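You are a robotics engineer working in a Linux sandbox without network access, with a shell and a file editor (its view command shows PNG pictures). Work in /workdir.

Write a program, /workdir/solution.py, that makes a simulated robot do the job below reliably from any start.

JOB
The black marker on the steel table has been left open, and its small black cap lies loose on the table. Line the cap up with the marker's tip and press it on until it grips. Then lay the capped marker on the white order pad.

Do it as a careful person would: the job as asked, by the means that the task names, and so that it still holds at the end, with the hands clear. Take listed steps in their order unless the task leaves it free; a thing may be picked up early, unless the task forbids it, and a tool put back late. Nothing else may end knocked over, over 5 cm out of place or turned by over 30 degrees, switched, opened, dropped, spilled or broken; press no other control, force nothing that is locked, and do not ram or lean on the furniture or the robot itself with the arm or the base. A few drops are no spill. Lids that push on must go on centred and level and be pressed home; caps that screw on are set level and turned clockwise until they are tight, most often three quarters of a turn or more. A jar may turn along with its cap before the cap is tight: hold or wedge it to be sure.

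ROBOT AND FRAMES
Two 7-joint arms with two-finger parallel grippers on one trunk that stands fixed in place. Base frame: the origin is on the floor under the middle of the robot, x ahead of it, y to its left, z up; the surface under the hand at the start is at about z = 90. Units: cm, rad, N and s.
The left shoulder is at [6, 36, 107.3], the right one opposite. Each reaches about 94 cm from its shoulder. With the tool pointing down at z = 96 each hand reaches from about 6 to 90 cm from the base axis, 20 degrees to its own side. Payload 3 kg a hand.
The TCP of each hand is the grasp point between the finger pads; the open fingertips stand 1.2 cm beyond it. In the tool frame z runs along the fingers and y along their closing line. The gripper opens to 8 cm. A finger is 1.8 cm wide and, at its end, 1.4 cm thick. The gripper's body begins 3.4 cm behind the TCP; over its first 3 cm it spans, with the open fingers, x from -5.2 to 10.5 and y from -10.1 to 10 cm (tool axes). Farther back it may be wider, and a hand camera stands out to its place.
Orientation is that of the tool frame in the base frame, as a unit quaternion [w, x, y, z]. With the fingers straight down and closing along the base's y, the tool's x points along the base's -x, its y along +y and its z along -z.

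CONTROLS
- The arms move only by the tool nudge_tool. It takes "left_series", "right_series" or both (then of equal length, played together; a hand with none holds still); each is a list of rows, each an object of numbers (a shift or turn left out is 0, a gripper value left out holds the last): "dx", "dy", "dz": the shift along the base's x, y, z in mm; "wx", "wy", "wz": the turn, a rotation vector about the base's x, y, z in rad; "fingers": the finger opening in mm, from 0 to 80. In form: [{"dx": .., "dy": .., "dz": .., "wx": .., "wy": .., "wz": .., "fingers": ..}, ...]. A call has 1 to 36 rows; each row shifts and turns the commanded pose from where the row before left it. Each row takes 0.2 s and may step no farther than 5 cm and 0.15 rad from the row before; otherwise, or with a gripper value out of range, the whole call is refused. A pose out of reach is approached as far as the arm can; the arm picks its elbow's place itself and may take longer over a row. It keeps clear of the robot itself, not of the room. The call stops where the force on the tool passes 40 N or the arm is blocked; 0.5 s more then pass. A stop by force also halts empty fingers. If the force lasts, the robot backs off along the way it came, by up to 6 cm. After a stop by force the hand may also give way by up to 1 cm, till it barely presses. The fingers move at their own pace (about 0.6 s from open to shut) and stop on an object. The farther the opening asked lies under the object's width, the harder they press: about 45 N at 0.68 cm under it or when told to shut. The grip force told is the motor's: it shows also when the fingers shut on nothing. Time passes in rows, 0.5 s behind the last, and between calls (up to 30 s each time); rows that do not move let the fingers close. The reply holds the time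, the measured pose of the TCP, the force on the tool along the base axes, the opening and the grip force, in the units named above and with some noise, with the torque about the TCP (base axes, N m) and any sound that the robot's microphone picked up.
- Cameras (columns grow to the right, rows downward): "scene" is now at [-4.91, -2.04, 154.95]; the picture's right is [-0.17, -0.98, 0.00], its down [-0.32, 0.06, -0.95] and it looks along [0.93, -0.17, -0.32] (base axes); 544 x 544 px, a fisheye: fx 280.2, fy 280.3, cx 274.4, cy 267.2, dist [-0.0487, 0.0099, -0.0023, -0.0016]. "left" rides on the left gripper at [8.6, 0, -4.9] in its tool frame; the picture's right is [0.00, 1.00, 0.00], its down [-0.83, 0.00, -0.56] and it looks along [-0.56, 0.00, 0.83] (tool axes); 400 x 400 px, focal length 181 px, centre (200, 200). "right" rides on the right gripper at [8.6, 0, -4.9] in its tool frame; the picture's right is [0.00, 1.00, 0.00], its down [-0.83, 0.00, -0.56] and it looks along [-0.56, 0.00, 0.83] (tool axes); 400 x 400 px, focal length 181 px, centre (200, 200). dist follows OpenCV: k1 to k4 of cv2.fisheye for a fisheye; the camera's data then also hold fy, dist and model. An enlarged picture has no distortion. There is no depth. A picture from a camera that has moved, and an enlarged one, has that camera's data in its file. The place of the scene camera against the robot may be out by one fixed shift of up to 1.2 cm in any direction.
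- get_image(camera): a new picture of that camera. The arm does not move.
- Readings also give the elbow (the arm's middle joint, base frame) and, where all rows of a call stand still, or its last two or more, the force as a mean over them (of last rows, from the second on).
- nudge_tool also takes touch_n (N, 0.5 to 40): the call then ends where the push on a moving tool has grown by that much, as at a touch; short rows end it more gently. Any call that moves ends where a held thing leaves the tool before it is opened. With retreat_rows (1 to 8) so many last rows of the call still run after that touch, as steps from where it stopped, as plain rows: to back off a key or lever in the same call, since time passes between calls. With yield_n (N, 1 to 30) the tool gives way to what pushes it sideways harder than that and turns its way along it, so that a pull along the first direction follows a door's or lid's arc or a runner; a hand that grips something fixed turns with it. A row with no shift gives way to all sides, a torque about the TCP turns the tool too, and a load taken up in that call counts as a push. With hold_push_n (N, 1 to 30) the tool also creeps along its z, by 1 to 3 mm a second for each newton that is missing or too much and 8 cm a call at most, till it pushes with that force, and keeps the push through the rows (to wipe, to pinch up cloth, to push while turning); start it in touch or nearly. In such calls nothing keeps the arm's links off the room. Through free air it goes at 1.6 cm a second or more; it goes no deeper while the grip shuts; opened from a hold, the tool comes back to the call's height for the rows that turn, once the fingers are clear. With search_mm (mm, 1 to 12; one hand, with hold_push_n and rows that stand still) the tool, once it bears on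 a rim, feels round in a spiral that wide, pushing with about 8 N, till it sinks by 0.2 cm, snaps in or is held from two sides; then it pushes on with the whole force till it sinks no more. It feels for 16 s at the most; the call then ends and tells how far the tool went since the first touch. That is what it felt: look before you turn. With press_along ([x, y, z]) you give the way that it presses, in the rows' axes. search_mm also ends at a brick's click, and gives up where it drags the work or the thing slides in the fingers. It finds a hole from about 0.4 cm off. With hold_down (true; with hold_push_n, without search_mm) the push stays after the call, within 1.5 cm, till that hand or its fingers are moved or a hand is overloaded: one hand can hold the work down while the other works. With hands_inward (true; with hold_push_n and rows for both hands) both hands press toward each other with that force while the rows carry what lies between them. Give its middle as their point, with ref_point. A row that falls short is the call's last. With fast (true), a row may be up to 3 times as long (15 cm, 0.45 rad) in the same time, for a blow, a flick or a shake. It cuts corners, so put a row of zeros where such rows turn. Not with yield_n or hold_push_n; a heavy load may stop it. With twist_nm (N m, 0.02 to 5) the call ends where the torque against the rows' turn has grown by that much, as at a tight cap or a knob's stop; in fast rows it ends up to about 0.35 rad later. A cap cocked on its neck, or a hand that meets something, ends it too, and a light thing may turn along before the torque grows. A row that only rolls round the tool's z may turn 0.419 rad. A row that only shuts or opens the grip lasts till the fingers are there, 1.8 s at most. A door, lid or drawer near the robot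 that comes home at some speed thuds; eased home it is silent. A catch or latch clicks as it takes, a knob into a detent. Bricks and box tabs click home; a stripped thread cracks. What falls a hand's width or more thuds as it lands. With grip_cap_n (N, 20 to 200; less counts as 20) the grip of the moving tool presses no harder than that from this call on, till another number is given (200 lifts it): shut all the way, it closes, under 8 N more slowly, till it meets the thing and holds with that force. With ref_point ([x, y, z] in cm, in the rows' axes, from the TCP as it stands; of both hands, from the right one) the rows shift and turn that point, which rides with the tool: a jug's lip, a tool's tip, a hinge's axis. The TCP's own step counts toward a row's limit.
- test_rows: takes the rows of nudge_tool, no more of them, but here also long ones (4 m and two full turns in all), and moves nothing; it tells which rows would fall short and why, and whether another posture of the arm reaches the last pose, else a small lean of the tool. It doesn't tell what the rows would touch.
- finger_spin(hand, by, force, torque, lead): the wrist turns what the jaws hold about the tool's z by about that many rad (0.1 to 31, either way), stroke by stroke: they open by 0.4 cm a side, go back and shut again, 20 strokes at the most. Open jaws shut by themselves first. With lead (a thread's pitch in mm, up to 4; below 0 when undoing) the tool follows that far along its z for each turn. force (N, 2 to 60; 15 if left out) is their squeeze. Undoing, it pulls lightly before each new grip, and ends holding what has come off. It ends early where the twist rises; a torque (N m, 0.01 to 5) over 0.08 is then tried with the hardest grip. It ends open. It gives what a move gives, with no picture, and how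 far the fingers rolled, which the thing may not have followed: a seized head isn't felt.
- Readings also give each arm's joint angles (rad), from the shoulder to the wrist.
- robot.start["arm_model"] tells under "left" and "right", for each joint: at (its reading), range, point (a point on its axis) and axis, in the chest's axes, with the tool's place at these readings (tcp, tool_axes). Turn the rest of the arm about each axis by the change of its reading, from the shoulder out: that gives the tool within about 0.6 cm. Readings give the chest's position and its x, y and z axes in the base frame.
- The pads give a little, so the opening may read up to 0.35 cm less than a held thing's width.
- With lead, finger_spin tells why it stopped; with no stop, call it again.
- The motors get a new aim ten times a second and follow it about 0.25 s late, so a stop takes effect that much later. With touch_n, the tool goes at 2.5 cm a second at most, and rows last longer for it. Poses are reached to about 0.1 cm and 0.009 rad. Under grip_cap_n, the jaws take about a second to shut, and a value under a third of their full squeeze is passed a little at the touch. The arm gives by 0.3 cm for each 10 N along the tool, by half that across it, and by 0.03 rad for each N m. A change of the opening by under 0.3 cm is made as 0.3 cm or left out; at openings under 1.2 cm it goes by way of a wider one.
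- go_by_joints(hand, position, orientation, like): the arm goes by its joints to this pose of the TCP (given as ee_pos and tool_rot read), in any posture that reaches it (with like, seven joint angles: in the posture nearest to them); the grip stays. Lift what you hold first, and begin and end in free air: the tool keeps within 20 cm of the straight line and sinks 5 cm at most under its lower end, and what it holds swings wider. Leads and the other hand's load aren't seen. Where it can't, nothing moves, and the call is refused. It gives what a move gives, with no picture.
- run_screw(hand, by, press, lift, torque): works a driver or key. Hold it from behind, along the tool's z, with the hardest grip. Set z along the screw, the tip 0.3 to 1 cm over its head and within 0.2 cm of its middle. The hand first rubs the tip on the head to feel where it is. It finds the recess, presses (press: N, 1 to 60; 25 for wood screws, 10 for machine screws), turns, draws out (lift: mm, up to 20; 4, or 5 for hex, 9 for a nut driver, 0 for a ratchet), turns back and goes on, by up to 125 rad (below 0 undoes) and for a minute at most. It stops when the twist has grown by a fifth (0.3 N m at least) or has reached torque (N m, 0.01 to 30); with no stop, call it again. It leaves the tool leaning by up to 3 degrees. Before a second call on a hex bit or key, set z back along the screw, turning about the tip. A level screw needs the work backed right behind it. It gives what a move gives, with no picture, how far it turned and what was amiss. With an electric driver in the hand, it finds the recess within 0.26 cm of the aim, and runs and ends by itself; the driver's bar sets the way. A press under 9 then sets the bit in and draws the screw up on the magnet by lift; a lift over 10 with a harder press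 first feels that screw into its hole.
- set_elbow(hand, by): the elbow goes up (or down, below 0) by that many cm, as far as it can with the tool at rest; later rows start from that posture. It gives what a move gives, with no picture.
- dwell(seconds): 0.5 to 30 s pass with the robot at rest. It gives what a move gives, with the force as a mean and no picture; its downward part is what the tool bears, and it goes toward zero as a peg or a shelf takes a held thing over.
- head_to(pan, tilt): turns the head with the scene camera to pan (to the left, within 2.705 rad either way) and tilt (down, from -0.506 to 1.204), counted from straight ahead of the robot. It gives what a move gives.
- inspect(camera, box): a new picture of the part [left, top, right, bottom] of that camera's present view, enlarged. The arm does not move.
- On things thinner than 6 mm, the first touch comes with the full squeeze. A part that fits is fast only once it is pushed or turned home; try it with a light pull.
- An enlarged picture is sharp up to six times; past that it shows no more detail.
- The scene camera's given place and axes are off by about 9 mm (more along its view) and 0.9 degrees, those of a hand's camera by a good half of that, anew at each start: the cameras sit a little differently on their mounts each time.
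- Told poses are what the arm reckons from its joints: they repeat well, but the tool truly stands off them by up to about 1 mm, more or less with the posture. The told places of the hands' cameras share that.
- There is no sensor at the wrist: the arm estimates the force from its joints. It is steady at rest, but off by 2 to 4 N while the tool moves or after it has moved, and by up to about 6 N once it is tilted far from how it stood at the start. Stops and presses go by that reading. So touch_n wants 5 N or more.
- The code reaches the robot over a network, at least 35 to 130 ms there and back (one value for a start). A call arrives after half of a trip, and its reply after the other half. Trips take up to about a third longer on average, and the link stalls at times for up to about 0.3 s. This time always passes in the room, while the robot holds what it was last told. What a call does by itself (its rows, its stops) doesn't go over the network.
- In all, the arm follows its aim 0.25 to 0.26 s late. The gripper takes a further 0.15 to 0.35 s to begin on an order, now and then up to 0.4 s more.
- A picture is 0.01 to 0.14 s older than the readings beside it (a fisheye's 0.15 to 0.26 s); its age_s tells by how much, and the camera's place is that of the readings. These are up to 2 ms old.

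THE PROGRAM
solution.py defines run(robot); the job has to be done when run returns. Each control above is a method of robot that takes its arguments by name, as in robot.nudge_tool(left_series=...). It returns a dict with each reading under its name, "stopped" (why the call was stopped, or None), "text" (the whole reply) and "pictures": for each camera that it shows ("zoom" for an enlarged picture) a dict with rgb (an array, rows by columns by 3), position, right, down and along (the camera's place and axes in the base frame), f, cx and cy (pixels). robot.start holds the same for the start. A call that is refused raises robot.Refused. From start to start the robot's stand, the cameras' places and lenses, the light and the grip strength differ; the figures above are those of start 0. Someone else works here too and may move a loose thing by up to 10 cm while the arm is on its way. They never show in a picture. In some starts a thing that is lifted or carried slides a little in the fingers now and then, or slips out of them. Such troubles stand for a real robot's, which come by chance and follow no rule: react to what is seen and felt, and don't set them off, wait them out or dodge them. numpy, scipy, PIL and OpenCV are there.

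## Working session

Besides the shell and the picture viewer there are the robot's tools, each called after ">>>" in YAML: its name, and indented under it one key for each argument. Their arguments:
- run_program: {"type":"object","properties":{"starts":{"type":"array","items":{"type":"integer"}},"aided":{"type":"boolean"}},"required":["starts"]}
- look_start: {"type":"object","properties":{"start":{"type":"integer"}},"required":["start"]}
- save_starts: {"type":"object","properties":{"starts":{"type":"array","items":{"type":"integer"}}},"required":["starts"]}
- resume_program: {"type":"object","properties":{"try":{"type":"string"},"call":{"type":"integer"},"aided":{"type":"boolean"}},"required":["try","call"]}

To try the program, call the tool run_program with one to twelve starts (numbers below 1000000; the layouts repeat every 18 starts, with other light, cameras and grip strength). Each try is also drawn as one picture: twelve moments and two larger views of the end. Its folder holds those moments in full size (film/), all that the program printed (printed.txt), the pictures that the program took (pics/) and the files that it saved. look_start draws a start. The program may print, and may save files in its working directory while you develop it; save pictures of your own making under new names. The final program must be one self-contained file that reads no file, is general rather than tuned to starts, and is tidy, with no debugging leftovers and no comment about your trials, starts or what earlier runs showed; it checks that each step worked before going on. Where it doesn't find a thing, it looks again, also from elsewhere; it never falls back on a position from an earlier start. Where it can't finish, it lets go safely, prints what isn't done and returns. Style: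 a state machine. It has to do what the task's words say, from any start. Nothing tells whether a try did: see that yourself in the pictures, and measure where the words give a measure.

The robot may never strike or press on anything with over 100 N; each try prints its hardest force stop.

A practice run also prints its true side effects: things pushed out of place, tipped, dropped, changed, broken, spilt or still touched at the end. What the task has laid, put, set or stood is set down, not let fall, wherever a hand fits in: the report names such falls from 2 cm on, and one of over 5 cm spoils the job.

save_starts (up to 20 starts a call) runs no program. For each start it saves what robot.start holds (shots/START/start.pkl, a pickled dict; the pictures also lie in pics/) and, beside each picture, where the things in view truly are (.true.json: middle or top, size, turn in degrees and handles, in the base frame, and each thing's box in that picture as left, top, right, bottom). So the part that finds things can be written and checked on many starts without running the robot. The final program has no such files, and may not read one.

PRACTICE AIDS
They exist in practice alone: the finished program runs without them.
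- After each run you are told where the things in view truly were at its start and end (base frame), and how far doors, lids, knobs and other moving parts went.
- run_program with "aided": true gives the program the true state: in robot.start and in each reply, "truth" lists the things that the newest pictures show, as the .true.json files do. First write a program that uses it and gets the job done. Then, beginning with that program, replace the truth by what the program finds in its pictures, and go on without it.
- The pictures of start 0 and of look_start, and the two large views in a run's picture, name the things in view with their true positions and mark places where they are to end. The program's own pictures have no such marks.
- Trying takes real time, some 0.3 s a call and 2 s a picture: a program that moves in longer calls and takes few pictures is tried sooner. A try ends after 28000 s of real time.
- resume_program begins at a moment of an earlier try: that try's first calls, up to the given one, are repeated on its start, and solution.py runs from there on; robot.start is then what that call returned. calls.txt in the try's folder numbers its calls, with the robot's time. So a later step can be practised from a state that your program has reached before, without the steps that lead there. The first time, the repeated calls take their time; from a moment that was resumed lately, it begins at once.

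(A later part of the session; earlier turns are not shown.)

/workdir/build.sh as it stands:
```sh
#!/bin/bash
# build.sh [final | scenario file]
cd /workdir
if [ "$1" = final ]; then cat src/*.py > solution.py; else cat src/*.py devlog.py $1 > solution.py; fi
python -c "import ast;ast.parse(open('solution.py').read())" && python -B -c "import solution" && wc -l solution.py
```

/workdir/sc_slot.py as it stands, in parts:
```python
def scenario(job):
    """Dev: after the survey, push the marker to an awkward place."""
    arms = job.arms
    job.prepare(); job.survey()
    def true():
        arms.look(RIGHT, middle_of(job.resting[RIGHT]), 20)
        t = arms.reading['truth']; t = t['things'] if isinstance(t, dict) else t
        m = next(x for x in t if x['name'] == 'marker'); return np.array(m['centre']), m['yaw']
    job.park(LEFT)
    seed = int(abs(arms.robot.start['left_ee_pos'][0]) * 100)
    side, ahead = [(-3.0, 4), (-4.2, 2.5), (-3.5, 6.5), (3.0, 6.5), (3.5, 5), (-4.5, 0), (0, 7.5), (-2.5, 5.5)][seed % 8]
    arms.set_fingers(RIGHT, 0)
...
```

```bash
cd /workdir; cat src/e_poses.py src/f_arms.py
```

```text
# ---------------------------------------------------------------------------------------------
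# The hand, and the poses in which it takes, joins and puts down the parts
# ---------------------------------------------------------------------------------------------
FINGER = [[(-0.9, 0.9), (0, 1.4), (-1.3, 1.1)], [(-1, 1), (0.6, 2.05), (-2.1, -1.1)], [(-1, 1), (0.6, 2.7), (-3.4, -1.9)]]
PALM = [[(-2.1, 2.1), (-10.1, 10.1), (-10.4, -3.6)], [(-5.2, -2), (-1.75, 1.75), (-7.7, -4)]]
CAMERA = [[(7, 10.6), (-2, 2), (-7.6, -4.2)], [(2, 7), (-0.7, 0.7), (-10, -6)]]
WRIST = [[(-4.5, 4.5), (-2.6, 2.6), (-24, -10)], [(-2.6, 2.6), (-4.5, 4.5), (-24, -10)],
         [(-7, -2), (-7.5, -2), (-14.5, -10.5)]]
MOST_HEADING = 2.1


def fingers(opening):
    return [[x, sorted(side * (opening / 2 + np.array(y))), z] for x, y, z in FINGER for side in (1, -1)]


def whole_hand(opening):
    return Boxes(fingers(opening) + PALM + CAMERA + WRIST)


@lru_cache(maxsize=None)
def hand_surface(opening):
    return whole_hand(opening).surface(1.3)


def facing(heading, position=(0, 0, 0), lean=0.0):
    """The tool pointing down, its camera looking toward the heading; a lean raises the camera's side."""
    return aimed(position, -Z, -level(heading)) @ turn(lean * Y)


def above(tool):
    """The pose from which the hand comes down to this one."""
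    return pose(5.5 * Z + 2.5 * unit(tool[:3, 0] * [1, 1, 0])) @ tool


def between(start, end, step):
    """Poses from start to end, at most step apart. Turns count from pointing down, so no wrist winds up."""
    first, last = (np.concatenate([tool[:3, 3], turn_between(facing(0), tool)]) for tool in (start, end))
    length = max(np.linalg.norm((last - first)[:3]), 25 * np.linalg.norm((last - first)[3:]), 0.1 * step)
    return [motion(first + t * (last - first)) @ facing(0) for t in span(0, 1, step / length)]


Way = namedtuple('Way', 'flip along lean')
Way.__doc__ = """How a lying part is taken: the hand's heading against the part's, where on its axis, and the lean."""
BEST_WAY = {MARKER: Way(0, -4.5, 0), CAP: Way(np.pi, -2.4, 0.75), CAPPED: Way(0, CAPPED.middle, 0)}
Grasp = namedtuple('Grasp', 'cost tool opening usable')


def lying_grasp(placed, way, room):
    point = moved(placed, way.along * Z)
    ground = max(room.ground(point), point[2] - 1.4)
    height = ground + 0.2 + 1.2 * np.cos(way.lean) + 0.9 * abs(np.sin(way.lean))
    return facing(heading_of(placed[:3, 2]) + way.flip, (*point[:2], height), way.lean)


def wrist_turn(tool):
    return abs(heading_of(-tool[:3, 0]))


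def grasps(part, room):
    """The ways to take a resting part. One that is not usable only serves to shift the part."""
    shape, placed, _ = part
    if stands(placed):
        point = moved(placed, -3.3 * Z)
        point[2] = max(room.ground(point) + 3.3, point[2] - 0.6)
        return [Grasp(abs(heading) + 4 - opening, facing(heading, point), opening, True)
                for heading, opening in grid(span(-1.6, 1.6, 0.4), [4, 2.8])]
    best, options = BEST_WAY[shape], []
    places = [z for z in best.along + 0.8 * np.arange(-9, 9) if shape.z[0] + 0.7 < z < shape.z[-1] - 0.7]
    openings = [4, 2.8] + [2.3] * (shape is not CAP)
    for flip, along, lean, opening in grid([0, np.pi], places, [-0.42, -0.3, -0.17, 0, 0.3, 0.6, 0.75], openings):
        tool = lying_grasp(placed, Way(flip, along, lean), room)
        behind, askew = best.along - along, abs(best.lean - lean)
        usable = shape is CAPPED or (flip == best.flip and -0.1 < behind < 1.7 and askew < 0.2)
        if wrist_turn(tool) < MOST_HEADING and not (shape is MARKER and along > -0.7):
            cost = (0.8 * abs(behind) + (5 * askew if usable else 10 + 5 * abs(lean)) + wrist_turn(tool)
                    + 0.4 * (4 - opening) ** 3 + 10 * max(0, shape.z[0] + 1.3 - along))
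            options.append(Grasp(cost, tool, opening, usable))
    return options


def grip_on(part, tool):
    """How a part sits in the hand once the fingers have centred it; its x axis is their closing line."""
    middle = moved(inverse(tool), middle_of(part))
    axis = part.placed[:3, 2] @ tool[:3, :3]
    return aimed(middle * [1, 0, 1], axis * [1, 0, 1], Y) @ pose(-part.shape.middle * Z)


def putting(hold, heading, point):
    """The pose of the tool at which the held part rests with its middle over this point of the ground."""
    x, _, z = hold.grip[:3, 2]
    upright = hold.shape is CAP and stands(hold.grip)
    tool = facing(heading, lean=np.arctan(-x / z if upright else z / x))
    height = hold.shape.length / 2 if upright else hold.shape.radius.max()
    return pose(point + height * Z - moved(tool @ hold.grip, hold.shape.middle * Z)) @ tool


def presented(shoulder, heading):
    """The pose of the marker for capping: its tip points across the table and a little upward."""
    return aimed(shoulder, level(heading) + np.tan(0.44) * Z, level(heading + np.pi / 2))


def opposite(marker, gap, offset=(0, 0)):
    """The pose of the cap in line with the marker, its mouth this far from the seat."""
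    return marker @ aimed((*offset, gap), -Z, -Y)


# ---------------------------------------------------------------------------------------------
# The robot
# ---------------------------------------------------------------------------------------------
LEFT, RIGHT = HANDS = 'left', 'right'
OTHER = {LEFT: RIGHT, RIGHT: LEFT}
SIDE = {LEFT: 1, RIGHT: -1}
MOST_ROWS = 36


class Trouble(Exception):
    """A step did not work out."""


def camera_of(picture):
    return pose(picture['position'], np.column_stack([picture['right'], picture['down'], picture['along']]))


def rows_through(poses):
    """The rows that lead through these poses; what one row loses by rounding, the next makes up."""
    aim, rows = poses[0], []
    for target in poses[1:]:
        shift, spin = np.round(10 * (target - aim)[:3, 3], 1), np.round(turn_between(aim, target), 3)
        aim = pose(aim[:3, 3] + shift / 10, (turn(spin) @ aim)[:3, :3])
        rows.append(dict(zip(('dx', 'dy', 'dz', 'wx', 'wy', 'wz'), map(float, [*shift, *spin]))))
    return rows


class Arms:
    """The two hands, what they hold, and the cameras."""

    def __init__(self, robot):
        self.robot = robot
        self.reading = robot.start
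        self.lenses = dict(robot.start['pictures'])
        self.mounts = {hand: inverse(self.tool(hand)) @ camera_of(self.lenses[hand]) for hand in HANDS}
        self.holds = {}
        self.heard = ''

    def call(self, control, **arguments):
        try:
            reply = getattr(self.robot, control)(**arguments)
        except self.robot.Refused as refusal:
            raise Trouble(f'{control} was refused: {refusal}') from refusal
        if 'left_ee_pos' in reply:
            self.reading = reply
        self.heard += f" {reply.get('heard', '')}"
        return reply

    def tool(self, hand):
        w, x, y, z = self.reading[f'{hand}_tool_rot']
        return pose(self.reading[f'{hand}_ee_pos'], Rotation.from_quat([x, y, z, w]).as_matrix())

    def gap(self, hand):
        return self.reading[f'{hand}_finger_gap']

    def force(self, hand):
        return np.array(self.reading.get(f'{hand}_mean force', self.reading[f'{hand}_contact_force']))

    def held_pose(self, hand):
        return self.tool(hand) @ self.holds[hand].grip

    def grips_something(self, hand):
        return 1.0 < self.gap(hand) < 2.2

    def reaches(self, hand, poses):
        poses = [poses[round(k)] for k in np.linspace(0, len(poses) - 1, min(len(poses), MOST_ROWS))]
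        return 'every row is in reach' in self.call('test_rows', **{f'{hand}_series': rows_through(poses)})['text']

    def move(self, goals, step=3.0, still=1, **options):
        """Moves the hands together, each straight toward its goal, and then keeps still for some rows."""
        series = {hand: rows_through(between(self.tool(hand), goal, step)) for hand, goal in goals.items()}
        count = max(map(len, series.values())) + still
        for first in range(0, count, MOST_ROWS):
            rows = {f'{hand}_series': (rows + [{}] * count)[first:min(first + MOST_ROWS, count)]
                    for hand, rows in series.items()}
            if self.call('nudge_tool', **rows, **options)['stopped']:
                break
        for hand in self.holds:
            if not self.grips_something(hand):
                raise Trouble(f'the part has slipped out of the {hand} hand')

    def go(self, goals, **options):
        """A move that has to arrive."""
        self.move(goals, **options)
        for hand, goal in goals.items():
            if not near(self.tool(hand), goal, 0.6, 0.05):
                raise Trouble(f"the {hand} hand did not get there ({self.reading['stopped']})")

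    def set_fingers(self, hand, opening):
        if abs(self.gap(hand) - opening) > 0.2:
            self.call('nudge_tool', **{f'{hand}_series': [{'fingers': float(10 * opening)}, {}, {}]})

    def enlarged(self, camera, centre, half):
        size = self.lenses[camera]['rgb'].shape[0]
        half = int(np.clip(half, size / 12, size / 2))
        column, row = map(int, np.clip(centre, half, size - half))
        box = [column - half, row - half, column + half, row + half]
        return self.call('inspect', camera=camera, box=box)['pictures']['zoom']

    def view(self, hand, centre, half):
        picture = self.enlarged(hand, centre, half)
        return View(picture, self.tool(hand) @ self.mounts[hand])

    def look(self, hand, point, radius):
        """The view from this hand of what lies within radius of the point."""
        lens = self.lenses[hand]
        x, y, depth = moved(inverse(self.tool(hand) @ self.mounts[hand]), point)
        scale = lens['f'] / max(depth, 1.0)
        return self.view(hand, (lens['cx'] + scale * x, lens['cy'] + scale * y), scale * radius)

    def look_from_head(self, point):
        """The closest view of the point that the scene camera gives."""
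        lens = self.lenses['scene']
        sight = unit(moved(inverse(camera_of(lens)), point))
        centre = (lens['cx'], lens['cy']) + lens['f'] * np.arccos(sight[2]) * unit(sight[:2])
        picture = self.enlarged('scene', centre, 0)
        return View(picture, camera_of(picture))

    def lower_head(self):
        self.call('head_to', pan=0.0, tilt=0.7)
        self.lenses['scene'] = self.call('get_image', camera='scene')['pictures']['scene']

    def calibrate(self, hand):
        """Learns how the camera really sits on the hand from its view of the open fingers."""
        views = [self.view(hand, (column, 300), 70) for column in (90, 310)]
        share, error = camera_error(views, [8, 8], self.tool(hand))
        if share < 0.5:
            raise Trouble(f'the {hand} camera does not show the fingers clearly')
        self.mounts[hand] = inverse(error @ self.tool(hand)) @ views[0].camera

    def blockers(self):
        """The parts of the hands that can hide something from a camera."""
        return [(Boxes(fingers(self.gap(hand) + 0.1) + PALM), self.tool(hand)) for hand in HANDS]
```

```bash
cd /workdir; cat src/g_skills.py
```

```text
# ---------------------------------------------------------------------------------------------
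# Skills: choosing poses, getting there, finding and handling the parts
# ---------------------------------------------------------------------------------------------
Stance = namedtuple('Stance', 'hand tool opening hold margin least')
Stance.__doc__ = """A hand at a pose, its opening and its load, with the room that it should have and must have."""
Option = namedtuple('Option', 'cost stances result')
POSSIBLE, LIKELY, PAD_SEEN = 0.55, 0.66, 0.86
CERTAIN = {MARKER: 0.77, CAPPED: 0.72, CAP: 0.87, None: PAD_SEEN}
LOOKOUTS = [((-4, 0), 14), ((-10, -8), 22), ((2, 8), 30)]


class Skills:
    """What the states of the job are made of. The cap belongs to the left hand, the marker to the right."""

    def __init__(self, robot):
        self.arms = Arms(robot)
        self.holds = self.arms.holds
        self.room = None
        self.shapes = {LEFT: [CAP], RIGHT: [MARKER]}
        self.resting = {}
        self.failed_grasps = []

    def other_part(self, hand):
        """The other hand's part, if it is known where it is, as a list of shape and pose."""
        other = OTHER[hand]
        if other in self.holds:
            return [(self.holds[other].shape, self.arms.held_pose(other))]
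        return [self.resting[other][:2]] if other in self.resting and self.resting[other].share else []

    def stance(self, hand, tool, margin=2.0):
        least = min(margin, margin / 2) - 0.7
        return Stance(hand, tool, round(self.arms.gap(hand), 1), self.holds.get(hand), margin, least)

    def clearance(self, stance, obstacles):
        """The least room round a hand and its load. Fingers and load may come five times as near the ground."""
        points, radii = hand_surface(stance.opening), np.zeros(len(hand_surface(stance.opening)))
        if stance.hold:
            axis = moved(stance.hold.grip, stance.hold.shape.axis())
            points, radii = np.vstack([points, axis]), np.append(radii, np.full(len(axis), 0.5))
        world = moved(stance.tool, points)
        gaps = [self.room.distance(world) - radii,
                np.where((points[:, 2] > -1) | (radii > 0), 5, 1) * (world[:, 2] - self.room.ground(world))]
        gaps += [shape.distance(moved(inverse(placed), world)) - radii for shape, placed in obstacles]
        return np.min(gaps)

    def obstacles(self, hand):
        other = OTHER[hand]
        return [(whole_hand(self.arms.gap(other)), self.arms.tool(other))] + self.other_part(hand)

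    def choose(self, options, obstacles, reachable, what):
        """The result of the cheapest option that has room and is in reach; each cm lacking of a margin costs 10."""
        best, limit = None, np.inf
        for option in sorted(options, key=lambda option: option.cost):
            cost = option.cost
            for stance in option.stances:
                if cost < limit:
                    room = self.clearance(stance, obstacles)
                    cost = max(cost, option.cost + 10 * (stance.margin - room)) if room > stance.least else np.inf
            if cost < limit and reachable(option):
                best, limit = option, cost
        if best is None:
            raise Trouble(f'there is no room to {what}')
        return best.result

    def can_take(self, stance):
        return self.arms.reaches(stance.hand, between(self.arms.tool(stance.hand), stance.tool, 8))

    def in_reach(self, option):
        return all(map(self.can_take, option.stances[::2]))

    def travel(self, hand, goal):
        """Takes the hand to the goal, straight or by the shortest way over or in front of what stands between."""
        def way(corners):
            return [tool for start, end in zip(corners, corners[1:]) for tool in between(start, end, 2.5)]

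        def stance_at(tool):
            margins = [room - 0.2 + 0.15 * np.linalg.norm((tool - end)[:3, 3]) for end, room in zip(ends, rooms)]
            return self.stance(hand, tool, min(2.0, *margins))

        ends, obstacles = [self.arms.tool(hand), goal], self.obstacles(hand)
        rooms = [self.clearance(self.stance(hand, end), obstacles) for end in ends]
        top, routes = max(end[2, 3] for end in ends), [(0, ends)]
        for rise, back in grid([0, 3, 6, 10, 15, 21, 28], [0, 3, 6, 10, 15]):
            corners = [pose((-back, 0, top + rise - end[2, 3])) @ end for end in ends]
            over_the_edge = (hand in self.holds) * max(0, self.room.front + 3 - min(end[0, 3] for end in corners))
            routes.append((1 + 0.25 * rise + 0.3 * back + over_the_edge, [ends[0], *corners, goal]))
        options = [Option(cost, map(stance_at, way(route)), route) for cost, route in routes]
        route = self.choose(options, obstacles, lambda option: self.arms.reaches(hand, way(option.result)),
                            f'move the {hand} hand')
        for corner in route[1:]:
            if not near(self.arms.tool(hand), corner, 0.05, 0.005):
                self.arms.go({hand: corner})

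    def travel_to_any(self, hand, goals, what):
        """Takes the hand to the cheapest of these goals, given as cost and pose, that has room."""
        options = [Option(cost, [self.stance(hand, tool, 2.5)], tool) for cost, tool in goals]
        self.travel(hand, self.choose(options, self.obstacles(hand), self.in_reach, what))

    def park(self, hand):
        self.travel(hand, facing(0, (46, 33 * SIDE[hand], TABLE + 30)))

    def make_way(self, hand, point):
        """Takes this hand aside, so that the other one can work at the point."""
        if SIDE[hand] * (self.arms.tool(hand)[1, 3] - point[1]) > 23:
            return
        if hand not in self.holds:
            return self.park(hand)
        goals = []
        for inward, aside, height, heading in grid([5, 8, 11], [25, 28], [8, 10, 13, 16, 20, 25, 31], [-0.4, 0, 0.4]):
            place = self.room.front + inward, point[1] + SIDE[hand] * aside, TABLE + height
            goals.append((0.4 * (11 - inward) + 0.2 * (aside - 25) + 0.5 * height + abs(heading), facing(heading, place)))
        self.travel_to_any(hand, goals, 'wait')

    def lookouts(self, hand, point):
        """Takes the hand to one place after another from which to see the point; gives a radius to search."""
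        for offset, radius in LOOKOUTS:
            place = point[:2] + offset
            self.make_way(OTHER[hand], place)
            goals = [(0.3 * (height - 10 - radius) ** 2 / 10 + back, facing(0, (place[0] - back, place[1], TABLE + height)))
                     for height, back in grid([24, 29, 35, 40], [0, 6, 12])]
            self.travel_to_any(hand, goals, 'look from above')
            yield radius

    def search(self, hand, shapes, point, radius, blockers):
        """Looks over the table round the point, and then closely at each likely place."""
        def parts_round(place, reach, step):
            plan = Plan(place, 1.25 * reach, step, self.room)
            return find_parts(self.arms.look(hand, place, reach), plan, shapes, blockers)

        blockers, best = self.arms.blockers() + blockers, surest([])
        for guess in parts_round(np.array([*point[:2], TABLE]), radius + 3, 0.3)[:6 if CAP in shapes else 3]:
            for found in parts_round(middle_of(guess), 0.6 * shapes[0].length + 3.5, 0.25):
                seen_twice = found.shape is guess.shape and lies_alike(found, guess, 1.0)
                best = surest([best, found, found._replace(share=seen_twice * (found.share + guess.share) / 2)])
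            if best.share > CERTAIN[best.shape]:
                break
        return best

    def locate(self, hand):
        """Finds this hand's part anew, beginning where it was last known to be."""
        self.resting[hand] = self.resting[hand]._replace(share=0.0)
        point, best = middle_of(self.resting[hand]), surest([])
        for radius in self.lookouts(hand, point):
            best = surest([best, self.search(hand, self.shapes[hand], point, radius, self.other_part(hand))])
            if best.share > LIKELY:
                break
        if best.share < POSSIBLE:
            raise Trouble(f'the part for the {hand} hand is not to be seen')
        self.resting[hand] = self.oriented(hand, best)
        return self.resting[hand]

    def oriented(self, hand, part):
        """A lying cap is looked at from either end: the darker one is its mouth. Other parts need no such look."""
        if part.shape is not CAP or stands(part.placed):
            return part
        middle, shades = middle_of(part), []
        self.make_way(OTHER[hand], middle)
        for side in (1, -1):
            outward, goals = side * part.placed[:3, 2], []
            for height, heading in grid([14, 19, 25, 31], span(-2, 2, 0.25)):
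                eye = (facing(heading) @ self.arms.mounts[hand])[:3, 3]
                if outward @ level(heading) < 0.1:
                    goals.append((0.3 * height + 2 * abs(heading), facing(heading, middle + height * (Z + 0.65 * outward) - eye)))
            self.travel_to_any(hand, goals, 'look at the end of the cap')
            view = self.arms.look(hand, middle, 4.5)
            shades.append(end_shade(view, self.fit_again(hand, view, part, [part.placed, reversed_pose(part)])))
        return part if shades[0] < shades[1] else part._replace(placed=reversed_pose(part))

    def fit_again(self, hand, view, part, starts):
        blockers = self.arms.blockers() + self.other_part(hand)
        found = polished(view, surest([find_near(view, part.shape, [start], 1.5, blockers) for start in starts]), blockers)
        if found.shape is not CAP or stands(found.placed):
            return found
        # One view tells the distance of so short a thing badly, but the ground that it lies on is known.
        return set_on(self.room.ground(middle_of(found)), found, view.eye)

    def look_closely(self, hand):
        """Fits the resting part again, at or near the place where it is thought to be."""
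        part = self.resting[hand]
        view = self.arms.look(hand, middle_of(part), 0.5 * part.shape.length + 3)
        return self.fit_again(hand, view, part, [part.placed] + [reversed_pose(part)] * (part.shape is not CAP))

    def locate_pad(self, hand):
        point = self.room.pad[:3, 3]
        for radius in self.lookouts(hand, point):
            pad = find_pad(self.arms.look(hand, point, radius + 8), Plan(point, radius + 12, 0.4), self.arms.blockers())
            if pad.share > PAD_SEEN:
                self.room.pad = pad.placed
                return
        raise Trouble('the order pad is not to be seen')

    def hover(self, hand):
        """Chooses how to take the resting part, and brings the opened hand above that grasp."""
        part = self.resting[hand]
        self.make_way(OTHER[hand], middle_of(part))
        options = []
        for grasp in grasps(part, self.room):
            # The map is fuller than the things are, and the hand comes down by touch: a tight fit may be tried.
            stances = [Stance(hand, tool, grasp.opening, None, 1.2, -1.0) for tool in (grasp.tool, above(grasp.tool))]
            failures = sum(near(grasp.tool, tool, 0.6, 0.1) for tool in self.failed_grasps)
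            options.append(Option(grasp.cost + 12 * failures, stances, grasp))
        grasp = self.choose(options, self.obstacles(hand), self.in_reach, f'take the part with the {hand} hand')
        self.arms.set_fingers(hand, grasp.opening)
        self.travel(hand, above(grasp.tool))
        return grasp

    def approach(self, hand):
        """Brings the open fingers round the part, following it if it is not where it was; returns the grasp."""
        if not self.resting[hand].share:
            self.locate(hand)
        grasp = self.hover(hand)
        for _ in range(6):
            expected, seen = self.resting[hand], self.look_closely(hand)
            borne_out = seen.share > (POSSIBLE if lies_alike(seen, expected, 0.8) else LIKELY)
            self.resting[hand] = seen if borne_out else self.locate(hand)
            grasp = self.hover(hand)
            if borne_out and lies_alike(seen, expected, 0.35):
                self.failed_grasps.append(grasp.tool)
                self.arms.go({hand: grasp.tool}, step=1.0, touch_n=8)
                return grasp
        raise Trouble(f'the part for the {hand} hand does not stay in place')

    def pick_up(self, hand):
        """Takes and lifts the part; tells whether the grip is one to work with."""
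        grasp = self.approach(hand)
        part = self.resting[hand]
        if grasp.usable and part.shape is not CAPPED and not lies_alike(self.look_closely(hand), part, 0.6):
            raise Trouble(f'the part is not between the fingers of the {hand} hand')
        self.arms.set_fingers(hand, 0)
        if not self.arms.grips_something(hand):
            raise Trouble(f'the {hand} hand has missed its part')
        self.holds[hand] = Hold(part.shape, grip_on(self.resting.pop(hand), self.arms.tool(hand)))
        self.failed_grasps.clear()
        self.arms.go({hand: pose(4 * Z) @ self.arms.tool(hand)}, step=1.0)
        return grasp.usable

    def put_stances(self, hand, tool):
        return [Stance(hand, pose(rise * Z) @ tool, 2.8, self.holds[hand], 2.0, 0.3) for rise in (0.3, 4)]

    def put_down(self, hand, tool):
        """Lowers the held part to this pose until it is borne, lets go and draws the hand away."""
        self.travel(hand, pose(4 * Z) @ tool)
        self.arms.move({hand: pose(0.6 * Z) @ tool}, step=0.5, touch_n=8)
        self.arms.move({hand: pose(-0.5 * Z) @ tool}, step=0.25, touch_n=8)
        if self.arms.tool(hand)[2, 3] > tool[2, 3] + 1.0:
            raise Trouble('something is in the way where the part is to lie')
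        self.let_go(hand)

    def let_go(self, hand):
        self.resting[hand] = Found(self.holds[hand].shape, self.arms.held_pose(hand), 1.0)
        del self.holds[hand]
        self.arms.set_fingers(hand, 2.8)
        self.arms.go({hand: pose(5.5 * Z) @ self.arms.tool(hand)}, step=1.0)

    def set_aside(self, hand):
        """Puts the held part on a free, flat spot, away from the other one, where it can be taken in the best way."""
        hold, now, options = self.holds[hand], self.arms.tool(hand), []
        for inward, y, heading in grid(span(6, 20, 2), span(-24, 21, 3), span(-2, 2, 0.34)):
            point = np.array([self.room.front + inward, y, 0])
            tool = putting(hold, heading, point + self.room.ground(point) * Z)
            placed = tool @ hold.grip
            axis = moved(placed, hold.shape.axis())
            again = tool if stands(placed) else lying_grasp(placed, BEST_WAY[hold.shape], self.room)
            on_pad, from_edge = self.room.within_pad(axis), axis[:, 0].min() - self.room.front
            flat = on_pad.max() < -1.5 or on_pad.min() > 4
            if flat and from_edge > 3 and wrist_turn(again) < MOST_HEADING - 0.3:
                apart = min([14] + [shape.distance(moved(inverse(at), axis)).min() for shape, at in self.other_part(hand)])
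                cost = (0.15 * np.linalg.norm((tool - now)[:3, 3]) + np.linalg.norm(turn_between(now, tool))
                        + 1.5 * wrist_turn(again) + 14 - apart + 0.3 * max(0, 8 - from_edge))
                stances = [Stance(hand, at, 4.0, None, 2.4, 0.3) for at in (pose(0.3 * Z) @ again, above(again))]
                options.append(Option(cost, self.put_stances(hand, tool) + stances, tool))
        self.put_down(hand, self.choose(options, self.obstacles(hand), self.in_reach, 'put the part down'))
```

```bash
cd /workdir; cat src/h_job.py
```

```text
# ---------------------------------------------------------------------------------------------
# The job
# ---------------------------------------------------------------------------------------------
class State(Enum):
    PREPARE = auto()
    SURVEY = auto()
    TAKE_CAP = auto()
    TAKE_MARKER = auto()
    LINE_UP = auto()
    PRESS = auto()
    RELEASE = auto()
    LAY_DOWN = auto()
    CHECK = auto()
    RECOVER = auto()
    START_OVER = auto()
    GIVE_UP = auto()
    END = auto()


SURVEY_STANDS = [(63, -1), (55, -10), (69, 8)]
MOST_VISITS = 12
POKES = [(radius * np.cos(angle), radius * np.sin(angle)) for radius, count in ((0, 1), (0.08, 6), (0.16, 10))
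         for angle in np.arange(count) * 2 * np.pi / count]


class Job(Skills):
    """The state machine. Each state has a method of its name, which returns the next state."""

    def __init__(self, robot):
        super().__init__(robot)
        self.visits, self.setbacks = Counter(), Counter()
        self.calibrated = set()
        self.corrections = {}
        self.joining = None

    def run(self):
        state = State.PREPARE
        while state is not State.END:
            self.visits[state] += 1
            if self.visits[state] > MOST_VISITS:
                state = State.GIVE_UP
            try:
                state = getattr(self, state.name.lower())()
            except Exception as trouble:  # Whatever went wrong, the hands must not be left as they are.
                print(f'{state.name}: {trouble}')
                self.setbacks[state] += 1
                state = State.RECOVER if self.setbacks[state] % 3 else State.START_OVER

    def is_capped(self):
        marker = self.holds.get(RIGHT) or self.resting.get(RIGHT)
        return marker is not None and marker.shape is CAPPED

    def next_step(self):
        if self.room is None:
            return State.PREPARE
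        if not self.is_capped() and LEFT not in self.holds:
            return State.TAKE_CAP
        if RIGHT not in self.holds:
            return State.TAKE_MARKER
        return State.LAY_DOWN if self.is_capped() else State.LINE_UP

    def prepare(self):
        """Raises the open hands over the table, at another place each time, and calibrates their cameras."""
        x, y = SURVEY_STANDS[(self.visits[State.PREPARE] - 1) % len(SURVEY_STANDS)]
        height = TABLE + 35
        self.arms.go({hand: pose((height - self.arms.tool(hand)[2, 3]) * Z) @ self.arms.tool(hand) for hand in HANDS})
        self.arms.go({hand: facing(0, (x, y + 15 * SIDE[hand], height)) for hand in HANDS}, still=2)
        self.arms.lower_head()
        for hand in HANDS:
            self.arms.set_fingers(hand, 8)
            if hand not in self.calibrated:
                self.arms.calibrate(hand)
                self.calibrated.add(hand)
        return State.SURVEY

    def survey(self):
        """Finds the marker, the cap and the pad, and maps what stands round them."""
        def best_seen(find, what):
            best = surest([])
            for hand in (RIGHT, LEFT):
                if best.share <= CERTAIN[best.shape]:
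                    best = surest([best, find(hand, self.arms.tool(hand)[:3, 3] * [1, 1, 0] + [8, 0, TABLE])])
            if best.share <= (LIKELY if best.shape else PAD_SEEN):
                raise Trouble(f'the {what} is not to be seen')
            return best

        pad = best_seen(lambda hand, point: find_pad(self.arms.look(hand, point, 45), Plan(point, 40, 0.4),
                                                     self.arms.blockers()), 'order pad')
        parts = {RIGHT: best_seen(lambda hand, point: self.search(hand, self.shapes[RIGHT], point, 24, []), 'marker')}
        if parts[RIGHT].shape is MARKER:
            parts[LEFT] = best_seen(lambda hand, point: self.search(hand, [CAP], point, 24, [parts[RIGHT][:2]]), 'cap')

        stands_at, views = {hand: self.arms.tool(hand) for hand in HANDS}, {hand: [] for hand in HANDS}
        for shift in (0 * X, 4 * X, -4 * X, 4 * Y, -4 * Y):
            self.arms.go({hand: pose(shift) @ stands_at[hand] for hand in HANDS}, still=2)
            for hand in HANDS:
                views[hand].append(self.arms.view(hand, (200, 160), 150))
        self.room = Room(np.vstack([stereo_points(views[hand]) for hand in HANDS]), pad.placed, parts.values())
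        self.resting = parts
        if LEFT in parts and not stands(parts[LEFT].placed):
            self.locate(LEFT)
        return self.next_step()

    def take(self, hand):
        if not self.pick_up(hand):
            self.set_aside(hand)
        return self.next_step()

    def take_cap(self):
        return self.take(LEFT)

    def take_marker(self):
        return self.take(RIGHT)

    def true_tool(self, hand):
        """The told pose of the tool, corrected by what the cameras have shown."""
        return self.arms.tool(hand) @ self.corrections[hand]

    def sighted_pose(self, hand):
        return self.true_tool(hand) @ self.holds[hand].grip

    def tool_for(self, hand, placed):
        return placed @ inverse(self.corrections[hand] @ self.holds[hand].grip)

    def measure(self, play):
        """Measures the cap and the marker, as they face each other, with all three cameras."""
        marker = self.sighted_pose(RIGHT)
        views = [self.arms.look(LEFT, moved(marker, 2.8 * Z), 4.7), self.arms.look(RIGHT, moved(marker, 2.3 * Z), 3.5),
                 self.arms.look_from_head(moved(marker, 1.3 * Z))]
        for hand, view in zip(HANDS, views):
            view.camera = self.true_tool(hand) @ self.arms.mounts[hand]
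        seen = measure_holds(views, [self.true_tool(hand) for hand in HANDS], [self.holds[hand] for hand in HANDS],
                             self.arms.blockers(), play)
        if seen.shares.mean(0).min() < POSSIBLE:
            raise Trouble('the parts do not show clearly in the hands')
        for hand, hold, placed in zip(HANDS, seen.holds, seen.places):
            self.holds[hand] = hold
            self.corrections[hand] = inverse(self.arms.tool(hand)) @ placed @ inverse(hold.grip)

    def steer_cap(self, gap, offset=(0, 0)):
        """Brings the cap exactly in line with the marker, its mouth this far from the seat."""
        for _ in range(3):
            wanted = opposite(self.sighted_pose(RIGHT), gap, offset)
            miss = inverse(wanted) @ self.sighted_pose(LEFT)
            if np.hypot(*miss[:2, 3]) < 0.045 and near(miss, pose(), 0.1, 0.015):
                return
            self.arms.go({LEFT: self.tool_for(LEFT, wanted)}, step=0.4, still=3, touch_n=10)

    def push_cap(self, distance):
        """Moves the cap toward the seat; returns the force along the marker that the right hand then feels."""
        self.arms.move({LEFT: pose(-distance * self.joining) @ self.arms.tool(LEFT)}, step=0.3, still=3)
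        return -self.arms.force(RIGHT) @ self.joining

    def gap_to_seat(self):
        return (self.sighted_pose(LEFT) - self.sighted_pose(RIGHT))[:3, 3] @ self.joining

    def line_up(self):
        """Holds the two parts facing each other low over the table and corrects for how they sit in the hands."""
        self.corrections = {hand: pose() for hand in HANDS}
        options = []
        for inward, y, height, heading in grid([5, 6.5, 8, 10], span(-22, 4, 2), [9, 11, 13, 16, 20, 25], [1.4, 1.57]):
            site = presented((self.room.front + inward, y, TABLE + height), heading)
            places = [(LEFT, opposite(site, 0)), (LEFT, opposite(site, 9)), (RIGHT, site)]
            free_below = self.room.distance(moved(site, CAPPED.axis()) * [1, 1, 0] + TABLE * Z).min()
            cost = 0.5 * height + 0.3 * (10 - inward) + 0.1 * abs(y + 10) + 5 * (1.57 - heading) + 0.4 * max(0, 3 - free_below)
            options.append(Option(cost, [self.stance(hand, self.tool_for(hand, placed)) for hand, placed in places], site))
        site = self.choose(options, [], lambda option: all(map(self.can_take, option.stances[1:])), 'join the parts')
        self.make_way(LEFT, moved(site, -6 * Z))
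        self.travel(RIGHT, self.tool_for(RIGHT, site))
        self.travel(LEFT, self.tool_for(LEFT, opposite(site, 9)))
        self.joining = site[:3, 2]
        wanted = {LEFT: opposite(site, 4.5), RIGHT: site}
        self.arms.go({LEFT: self.tool_for(LEFT, wanted[LEFT])}, step=1.0, still=2)
        for _ in range(4):
            self.measure(1.5)
            was_close = all(near(self.sighted_pose(hand), wanted[hand], 0.6, 0.07) for hand in HANDS)
            self.arms.go({hand: self.tool_for(hand, wanted[hand]) for hand in HANDS}, step=0.5, still=2)
            if was_close:
                return State.PRESS
        raise Trouble('the parts do not stay in line')

    def press(self):
        """Slides the cap over the tip, feeling for the neck, and presses until it snaps home."""
        self.steer_cap(NECK_LENGTH + 0.35)
        self.measure(0.4)
        for offset in POKES:
            self.steer_cap(NECK_LENGTH + 0.3, offset)
            unloaded = self.push_cap(0)
            if self.push_cap(0.95) - unloaded < 3 and self.gap_to_seat() < NECK_LENGTH - 0.45:
                break
            self.push_cap(-0.95)
        else:
            raise Trouble('the cap does not go over the neck')

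        self.shapes[RIGHT] = [CAPPED, MARKER]
        self.arms.heard = ''
        for distance in (2.4, 0.4, 0.4, 0.4, 0.4):
            push = self.push_cap(distance) - unloaded
            if push > (15 if 'snap' in self.arms.heard else 26):
                break
        if 'snap' not in self.arms.heard:
            raise Trouble('the cap did not snap on')
        for _ in range(4):
            if push > 3:
                push = self.push_cap(-(push - 1.5) / 15) - unloaded
        return State.RELEASE

    def release(self):
        """Leaves the cap on the marker and draws the left hand off it."""
        self.resting[LEFT] = Found(CAP, self.arms.held_pose(LEFT), 0.0)
        del self.holds[LEFT]
        self.holds[RIGHT] = self.holds[RIGHT]._replace(shape=CAPPED)
        self.arms.set_fingers(LEFT, 4.5)
        self.part_hands()
        if 'pop' in self.arms.heard:
            self.holds[RIGHT] = self.holds[RIGHT]._replace(shape=MARKER)
            raise Trouble('the cap has come off again')
        return State.LAY_DOWN

    def part_hands(self):
        if self.joining is not None:
            away, self.joining = 7 * self.joining, None
            self.arms.move({LEFT: pose(away) @ self.arms.tool(LEFT)}, step=1.0)

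    def lay_down(self):
        """Sees where the pad lies now, and lays the capped marker well inside it."""
        self.locate_pad(LEFT)
        self.park(LEFT)
        pad, hold, options = self.room.pad, self.holds[RIGHT], []
        lengthwise = np.arctan(np.tan(heading_of(pad[:3, 0])))
        for along, across, heading in grid(span(-2, 1, 0.5), span(-3, 3, 1), span(-2, 2, 0.125)):
            point = pad[:3, 3] + along * level(lengthwise) + across * level(lengthwise + np.pi / 2)
            tool = putting(hold, heading, np.array([*point[:2], TABLE + PAD_HEIGHT]))
            margin = self.room.within_pad(moved(tool @ hold.grip, CAPPED.axis())).min()
            if margin > 1.0:
                cost = abs(along + 0.8) + 0.7 * abs(across) + 2 * abs(heading) + 3 * max(0, 2 - margin)
                options.append(Option(cost, self.put_stances(RIGHT, tool), tool))
        self.put_down(RIGHT, self.choose(options, self.obstacles(RIGHT), self.in_reach, 'lay the marker on the pad'))
        return State.CHECK

    def check(self):
        """Makes sure from above that the marker lies on the pad with its cap on, and takes the hands away."""
        self.arms.set_fingers(RIGHT, 8)
        marker = self.locate(RIGHT)
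        if marker.shape is not CAPPED:
            raise Trouble('the marker has no cap on')
        self.locate_pad(RIGHT)
        if self.room.within_pad(moved(marker.placed, CAPPED.axis())).min() < 0.3:
            raise Trouble('the marker does not lie wholly on the pad')
        self.park(RIGHT)
        print('The capped marker lies on the order pad.')
        return State.END

    def free_hands(self):
        """Notes what has been lost, parts the hands and lifts them off the table."""
        for hand in HANDS:
            if hand in self.holds and not self.arms.grips_something(hand):
                self.resting[hand] = Found(self.holds[hand].shape, self.arms.held_pose(hand), 0.0)
                del self.holds[hand]
        self.part_hands()
        for hand in HANDS:
            if hand not in self.holds and self.arms.gap(hand) < 2.5:
                self.arms.set_fingers(hand, 2.8)
            if self.arms.tool(hand)[2, 3] < TABLE + 5:
                self.arms.move({hand: pose(5.5 * Z) @ self.arms.tool(hand)}, step=1.0)

    def recover(self):
        self.free_hands()
        return self.next_step()

    def clear_away(self):
        """Puts down whatever is held and parks both hands."""
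        self.free_hands()
        if self.room is not None:
            for hand in sorted(HANDS, key=lambda hand: hand in self.holds):
                if hand in self.holds:
                    self.make_way(OTHER[hand], self.arms.tool(hand)[:3, 3])
                    self.set_aside(hand)
                self.park(hand)

    def start_over(self):
        self.clear_away()
        return State.PREPARE

    def give_up(self):
        """Clears away; a part for which no place is found is lowered where it is until it is borne."""
        with suppress(Exception):
            self.clear_away()
        for hand in list(self.holds):
            with suppress(Trouble):
                tool = self.arms.tool(hand)
                self.arms.move({hand: pose((TABLE - tool[2, 3]) * Z) @ tool}, step=0.5, touch_n=8)
            with suppress(Trouble):
                self.let_go(hand)
        print('Not done:', 'laying the marker on the order pad.' if self.is_capped()
              else 'putting the cap on the marker and laying it on the order pad.')
        return State.END


def run(robot):
    Job(robot).run()
```

```bash
cd /workdir; cat src/d_room.py src/a_geometry.py
```

```text
# ---------------------------------------------------------------------------------------------
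# What stands about on the table
# ---------------------------------------------------------------------------------------------
def without_strays(points):
    return points[cKDTree(points).query_ball_point(points, 1.0, return_length=True) >= 12]


def stereo_points(views):
    """Points on the edges in the first view; the others come in pairs taken to either side of it."""
    first = views[0]
    details = [np.arctan((blurred(view.grey, 0.5) - blurred(view.grey, 2.5)) / 6) for view in views]
    pixels = grid(np.arange(first.size[1]), np.arange(first.size[0]))[:, ::-1].reshape(*first.size[::-1], 2)
    rays = np.dstack([(pixels - first.centre) / first.focal, np.ones(first.grey.shape)]) @ first.camera[:3, :3].T
    nearness = np.linspace(0.002, 1 / 14, 160)
    costs = np.zeros((len(nearness), *first.grey.shape), np.float32)
    for cost, near in zip(costs, nearness):
        misfits = []
        for view, detail in zip(views[1:], details[1:]):
            places = view.project(first.eye + rays / near).astype(np.float32)
            seen = cv2.remap(detail, places, None, cv2.INTER_LINEAR, borderValue=9)
            misfits.append(blurred(np.minimum((seen - details[0]) ** 2, 1), 1.8))
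        for one, other in zip(misfits[::2], misfits[1::2]):
            cost += 0.4 * np.minimum(one, other) + 0.05 * (one + other)
    best = costs.argmin(0)
    lowest = costs.min(0)
    rival = np.where(np.abs(np.arange(len(nearness))[:, None, None] - best) > 6, costs, np.inf).min(0)
    texture = blurred(details[0] ** 2, 1.8)
    sure = (lowest < 0.4 * rival) & (lowest < 0.3 * texture) & (np.abs(details[0]) > 0.12 + 0.1 * first.noise)
    sure &= first.shows(pixels, 6) & (best > 0) & (best < len(nearness) - 1)
    before, after = (np.take_along_axis(costs, np.clip(best + k, 0, len(costs) - 1)[None], 0)[0] for k in (-1, 1))
    exact = best + 0.5 * (before - after) / np.maximum(before - 2 * lowest + after, 1e-9)
    return without_strays(first.eye + rays[sure] / np.interp(exact[sure], np.arange(len(nearness)), nearness)[:, None])


class Room:
    """The table, the pad and the things round them, from points seen on them; the parts are left out.

    Only top edges show reliably, so each point counts as a column that is the wider the higher it is.
    """

    def __init__(self, points, pad, parts):
        self.pad = pad
        self.front = np.percentile(points[np.abs(points[:, 2] - TABLE) < 1, 0], 2)
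        for part in parts:
            points = points[part.shape.distance(moved(inverse(part.placed), points)) > 1.2]
        x, _, z = points.T
        points = without_strays(points[(z > TABLE + 2) & (z < TABLE + 32) & (x > self.front - 3)])
        self.corner, self.step = np.array([35.0, -55.0, TABLE - 2]), 0.5
        heights = np.zeros((140, 220), np.float32)
        for row, column, layer in (points[points[:, 2].argsort()] - self.corner) / self.step:
            cv2.circle(heights, (round(16 * column), round(16 * row)), round(16 * 0.08 * layer), layer, -1, shift=4)
        solid = np.arange(90) < heights[..., None]
        solid[-1, -1, 0] = True
        self.field = self.step * (ndimage.distance_transform_edt(~solid) - ndimage.distance_transform_edt(solid))

    def distance(self, points):
        cells = np.moveaxis((points - self.corner) / self.step, -1, 0)
        return ndimage.map_coordinates(self.field, cells, order=1, mode='nearest')

    def within_pad(self, points):
        """How far inside the pad's border each point lies."""
        return (PAD_SIZE / 2 - np.abs(moved(inverse(self.pad), points)[..., :2])).min(-1)

    def ground(self, points):
        return TABLE + PAD_HEIGHT * (self.within_pad(points) > 0)


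"""Caps the open marker and lays it on the order pad.

The left hand takes the cap and the right hand the marker. Every position comes from the cameras:
the outlines of the parts are fitted to the edges in the pictures, and what stands around them is
mapped by stereo. The state machine is the class Job at the end.

Units are cm, rad and N; a pose is a 4 x 4 matrix.
"""
from collections import Counter, namedtuple
from contextlib import suppress
from copy import copy
from enum import Enum, auto
from functools import lru_cache

import cv2
import numpy as np
from scipy import ndimage
from scipy.spatial import cKDTree
from scipy.spatial.transform import Rotation

# ---------------------------------------------------------------------------------------------
# Poses
# ---------------------------------------------------------------------------------------------
X, Y, Z = np.eye(3)


def unit(vectors):
    return vectors / np.maximum(np.linalg.norm(vectors, axis=-1, keepdims=True), 1e-9)


def pose(position=(0, 0, 0), rotation=np.eye(3)):
    matrix = np.eye(4)
    matrix[:3, :3], matrix[:3, 3] = rotation, position
    return matrix


def turn(vector):
    return pose(rotation=Rotation.from_rotvec(vector).as_matrix())


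def motion(six):
    """A shift by the first three numbers with a turn by the last three."""
    return pose(six[:3]) @ turn(six[3:6])


def aimed(position, z_axis, x_axis):
    """The pose with this z axis whose x axis comes nearest to the given one."""
    z_axis = unit(np.asarray(z_axis, float))
    x_axis = unit(x_axis - z_axis * (x_axis @ z_axis))
    return pose(position, np.column_stack([x_axis, np.cross(z_axis, x_axis), z_axis]))


def level(heading):
    return np.array([np.cos(heading), np.sin(heading), 0.0])


def heading_of(vector):
    return np.arctan2(vector[1], vector[0])


def inverse(matrix):
    return pose(-matrix[:3, :3].T @ matrix[:3, 3], matrix[:3, :3].T)


def moved(matrix, points):
    return np.asarray(points) @ matrix[:3, :3].T + matrix[:3, 3]


def turn_between(start, end):
    return Rotation.from_matrix(end[:3, :3] @ start[:3, :3].T).as_rotvec()


def near(one, other, distance, angle):
    return (np.linalg.norm(one[:3, 3] - other[:3, 3]) < distance
            and np.linalg.norm(turn_between(one, other)) < angle)


def grid(*ranges):
    """All combinations of the given values, one in each row."""
    return np.stack(np.meshgrid(*ranges, indexing='ij'), -1).reshape(-1, len(ranges)).astype(float)


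def span(low, high, step):
    return np.linspace(low, high, int(np.ceil((high - low) / step - 1e-6)) + 1)
```

```bash
cd /workdir; sed -i 's/SURVEY_STANDS = \[(63, -1), (55, -10), (69, 8)\]/SURVEY_STANDS = [(63, -1), (55, -10), (57, 8)]/' src/h_job.py
sed -i 's/^    job.prepare(); job.survey()/    job.visits[State.PREPARE] = 1; job.prepare(); job.survey()/' sc_slot.py
./build.sh sc_slot.py
```

```text
1730 solution.py
```

>>> run_program:
  starts: [0,1]
  aided: true

```text
start 0: the program ran to its end; ended at 247 s after 199 calls; force stops 0; side effects: none; picture: runs/023_start0/film.png
truly, at the start (base frame, cm): marker middle [69.3, -14.5, 90.7], turned -78.0 degrees; order pad middle [65.8, 6.8, 90.7], turned -66.0 degrees; box lid middle [62.9, 28.2, 96.1], turned to 98.4 degrees (shut 98.0, open 0.0); fried-chicken box middle [65.8, 29.4, 95.9], turned -67.0 degrees; bottle cap middle [75.9, -3.3, 108.5], turned -70.0 degrees; corner tab middle [59.8, -28.5, 92.5], turned to 0.0 degrees (shut 89.0, open 0.0); corner tab middle [60.0, -28.5, 92.5], turned to -0.0 degrees (shut 89.0, open 0.0); side wall panel middle [51.8, -32.8, 92.5], turned to -0.0 degrees (shut 80.0, open 0.0); side wall panel middle [51.6, -32.9, 92.5], turned to -0.0 degrees (shut 80.0, open 0.0); side wall panel middle [51.5, -33.4, 92.3], turned to 0.0 degrees (shut 80.0, open 0.0); fried-chicken box middle [81.7, 10.4, 97.9], turned -44.0 degrees; lid side flap middle [67.7, -24.8, 92.5], turned to -0.0 degrees (shut 101.0, open 0.0); frosted bottle middle [75.9, -3.3, 99.4], turned -70.0 degrees; marker cap middle [62.1, -11.0, 92.1], turned -90.0 degrees; corner tab middle [43.5, -36.7, 92.5], turned to 0.0 degrees (shut 89.0, open 0.0); corner tab middle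 [43.7, -37.1, 92.4], turned to 0.0 degrees (shut 89.0, open 0.0)
truly, at the end (base frame, cm): marker middle [63.8, 6.3, 91.5], turned -103.0 degrees; order pad middle [65.8, 6.8, 90.7], turned -66.0 degrees; corner tab middle [43.3, -37.0, 92.5], turned to 0.0 degrees (shut 89.0, open 0.0); corner tab middle [43.5, -36.7, 92.5], turned to 0.0 degrees (shut 89.0, open 0.0); side wall panel middle [51.6, -32.9, 92.5], turned to -0.0 degrees (shut 80.0, open 0.0); side wall panel middle [51.8, -32.8, 92.5], turned to -0.0 degrees (shut 80.0, open 0.0); corner tab middle [43.2, -37.5, 92.3], turned to 0.0 degrees (shut 89.0, open 0.0); box lid middle [62.9, 28.2, 96.1], turned to 98.4 degrees (shut 98.0, open 0.0); corner tab middle [59.8, -28.5, 92.5], turned to 0.0 degrees (shut 89.0, open 0.0); front wall panel middle [49.1, -48.1, 92.5], turned to 0.0 degrees (shut 83.0, open 0.0); blue-backed box blank middle [57.3, -44.0, 92.5], turned -63.0 degrees; fried-chicken box middle [65.8, 29.4, 95.9], turned -67.0 degrees; front wall panel middle [49.0, -48.5, 92.3], turned to 0.0 degrees (shut 83.0, open 0.0); stiff spare blank middle [63.4, -40.9, 91.9], turned -62.0 degrees; stiff spare blank middle [63.6, -40.8, 92.0], turned -61.0 degrees; stiff spare blank middle [63.5, -41.3, 91.6], turned -64.0 degrees
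truly, parts that move: box lid turns from 98 (shut) to 0 (open) degrees: 98.4 at the start, 98.4 to 98.4 on the way, 98.4 at the end; corner tab turns from 89 (shut) to 0 (open) degrees: 0 at the start, 0 to 0 on the way, 0 at the end; corner tab turns from 89 (shut) to 0 (open) degrees: -0 at the start, -0 to -0 on the way, -0 at the end; side wall panel turns from 80 (shut) to 0 (open) degrees: -0 at the start, -0 to -0 on the way, -0 at the end; side wall panel turns from 80 (shut) to 0 (open) degrees: -0 at the start, -0 to -0 on the way, -0 at the end; side wall panel turns from 80 (shut) to 0 (open) degrees: 0 at the start, 0 to 0 on the way, 0 at the end; lid side flap turns from 101 (shut) to 0 (open) degrees: -0 at the start, -0 to -0 on the way, -0 at the end; corner tab turns from 89 (shut) to 0 (open) degrees: 0 at the start, 0 to 0 on the way, 0 at the end

start 1: the program ran to its end; ended at 508 s after 540 calls; force stops 0; side effects: marker/cap tipped; picture: runs/023_start1/film.png
truly, at the start (base frame, cm): marker middle [74.3, -9.5, 90.7], turned -78.0 degrees; order pad middle [70.8, 11.8, 90.7], turned -66.0 degrees; box lid middle [67.9, 33.2, 96.1], turned to 98.4 degrees (shut 98.0, open 0.0); fried-chicken box middle [70.8, 34.4, 95.9], turned -67.0 degrees; corner tab middle [64.8, -23.5, 92.5], turned to 0.0 degrees (shut 89.0, open 0.0); corner tab middle [65.0, -23.5, 92.5], turned to -0.0 degrees (shut 89.0, open 0.0); side wall panel middle [56.8, -27.8, 92.5], turned to -0.0 degrees (shut 80.0, open 0.0); side wall panel middle [56.6, -27.9, 92.5], turned to -0.0 degrees (shut 80.0, open 0.0); side wall panel middle [56.5, -28.4, 92.3], turned to 0.0 degrees (shut 80.0, open 0.0); back wall panel middle [70.4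, -34.8, 92.5], turned to -0.1 degrees (shut 83.0, open 0.0); lid side flap middle [72.7, -19.8, 92.5], turned to -0.0 degrees (shut 101.0, open 0.0); lid side flap middle [72.6, -20.1, 92.3], turned to 0.0 degrees (shut 101.0, open 0.0); stiff spare blank middle [68.6, -36.1, 92.2], turned -62.0 degrees; stiff spare blank middle [68.6, -35.8, 92.0], turned -61.0 degrees; stiff spare blank middle [68.4, -35.9, 91.9], turned -62.0 degrees; blue-backed box blank middle [62.3, -39.0, 92.5], turned -63.0 degrees
truly, at the end (base frame, cm): marker middle [80.2, -4.9, 90.7], turned -78.0 degrees; order pad middle [70.8, 11.8, 90.7], turned -66.0 degrees; corner tab middle [48.3, -32.0, 92.5], turned to 0.0 degrees (shut 89.0, open 0.0); corner tab middle [48.5, -31.7, 92.5], turned to 0.0 degrees (shut 89.0, open 0.0); corner tab middle [48.2, -32.5, 92.3], turned to 0.0 degrees (shut 89.0, open 0.0); side wall panel middle [56.6, -27.9, 92.5], turned to -0.0 degrees (shut 80.0, open 0.0); side wall panel middle [56.8, -27.8, 92.5], turned to -0.0 degrees (shut 80.0, open 0.0); front wall panel middle [54.1, -43.1, 92.5], turned to 0.0 degrees (shut 83.0, open 0.0); front wall panel middle [54.0, -43.5, 92.3], turned to 0.0 degrees (shut 83.0, open 0.0); box lid middle [67.9, 33.2, 96.1], turned to 98.4 degrees (shut 98.0, open 0.0); blue-backed box blank middle [62.3, -39.0, 92.5], turned -63.0 degrees; corner tab middle [64.8, -23.5, 92.5], turned to 0.0 degrees (shut 89.0, open 0.0); fried-chicken box middle [70.8, 34.4, 95.9], turned -67.0 degrees; stiff spare blank middle [68.4, -35.9, 91.9], turned -62.0 degrees; stiff spare blank middle [68.6, -35.8, 92.0], turned -61.0 degrees; stiff spare blank middle [68.5, -36.3, 91.6], turned -64.0 degrees
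truly, parts that move: box lid turns from 98 (shut) to 0 (open) degrees: 98.4 at the start, 98.4 to 98.4 on the way, 98.4 at the end; corner tab turns from 89 (shut) to 0 (open) degrees: 0 at the start, 0 to 0 on the way, 0 at the end; corner tab turns from 89 (shut) to 0 (open) degrees: -0 at the start, -0 to -0 on the way, -0 at the end; side wall panel turns from 80 (shut) to 0 (open) degrees: -0 at the start, -0 to -0 on the way, -0 at the end; side wall panel turns from 80 (shut) to 0 (open) degrees: -0 at the start, -0 to -0 on the way, -0 at the end; side wall panel turns from 80 (shut) to 0 (open) degrees: 0 at the start, 0 to 0 on the way, 0 at the end; back wall panel turns from 83 (shut) to 0 (open) degrees: -0.1 at the start, -0.1 to -0.1 on the way, -0.1 at the end; lid side flap turns from 101 (shut) to 0 (open) degrees: -0 at the start, -0 to -0 on the way, -0 at the end
```

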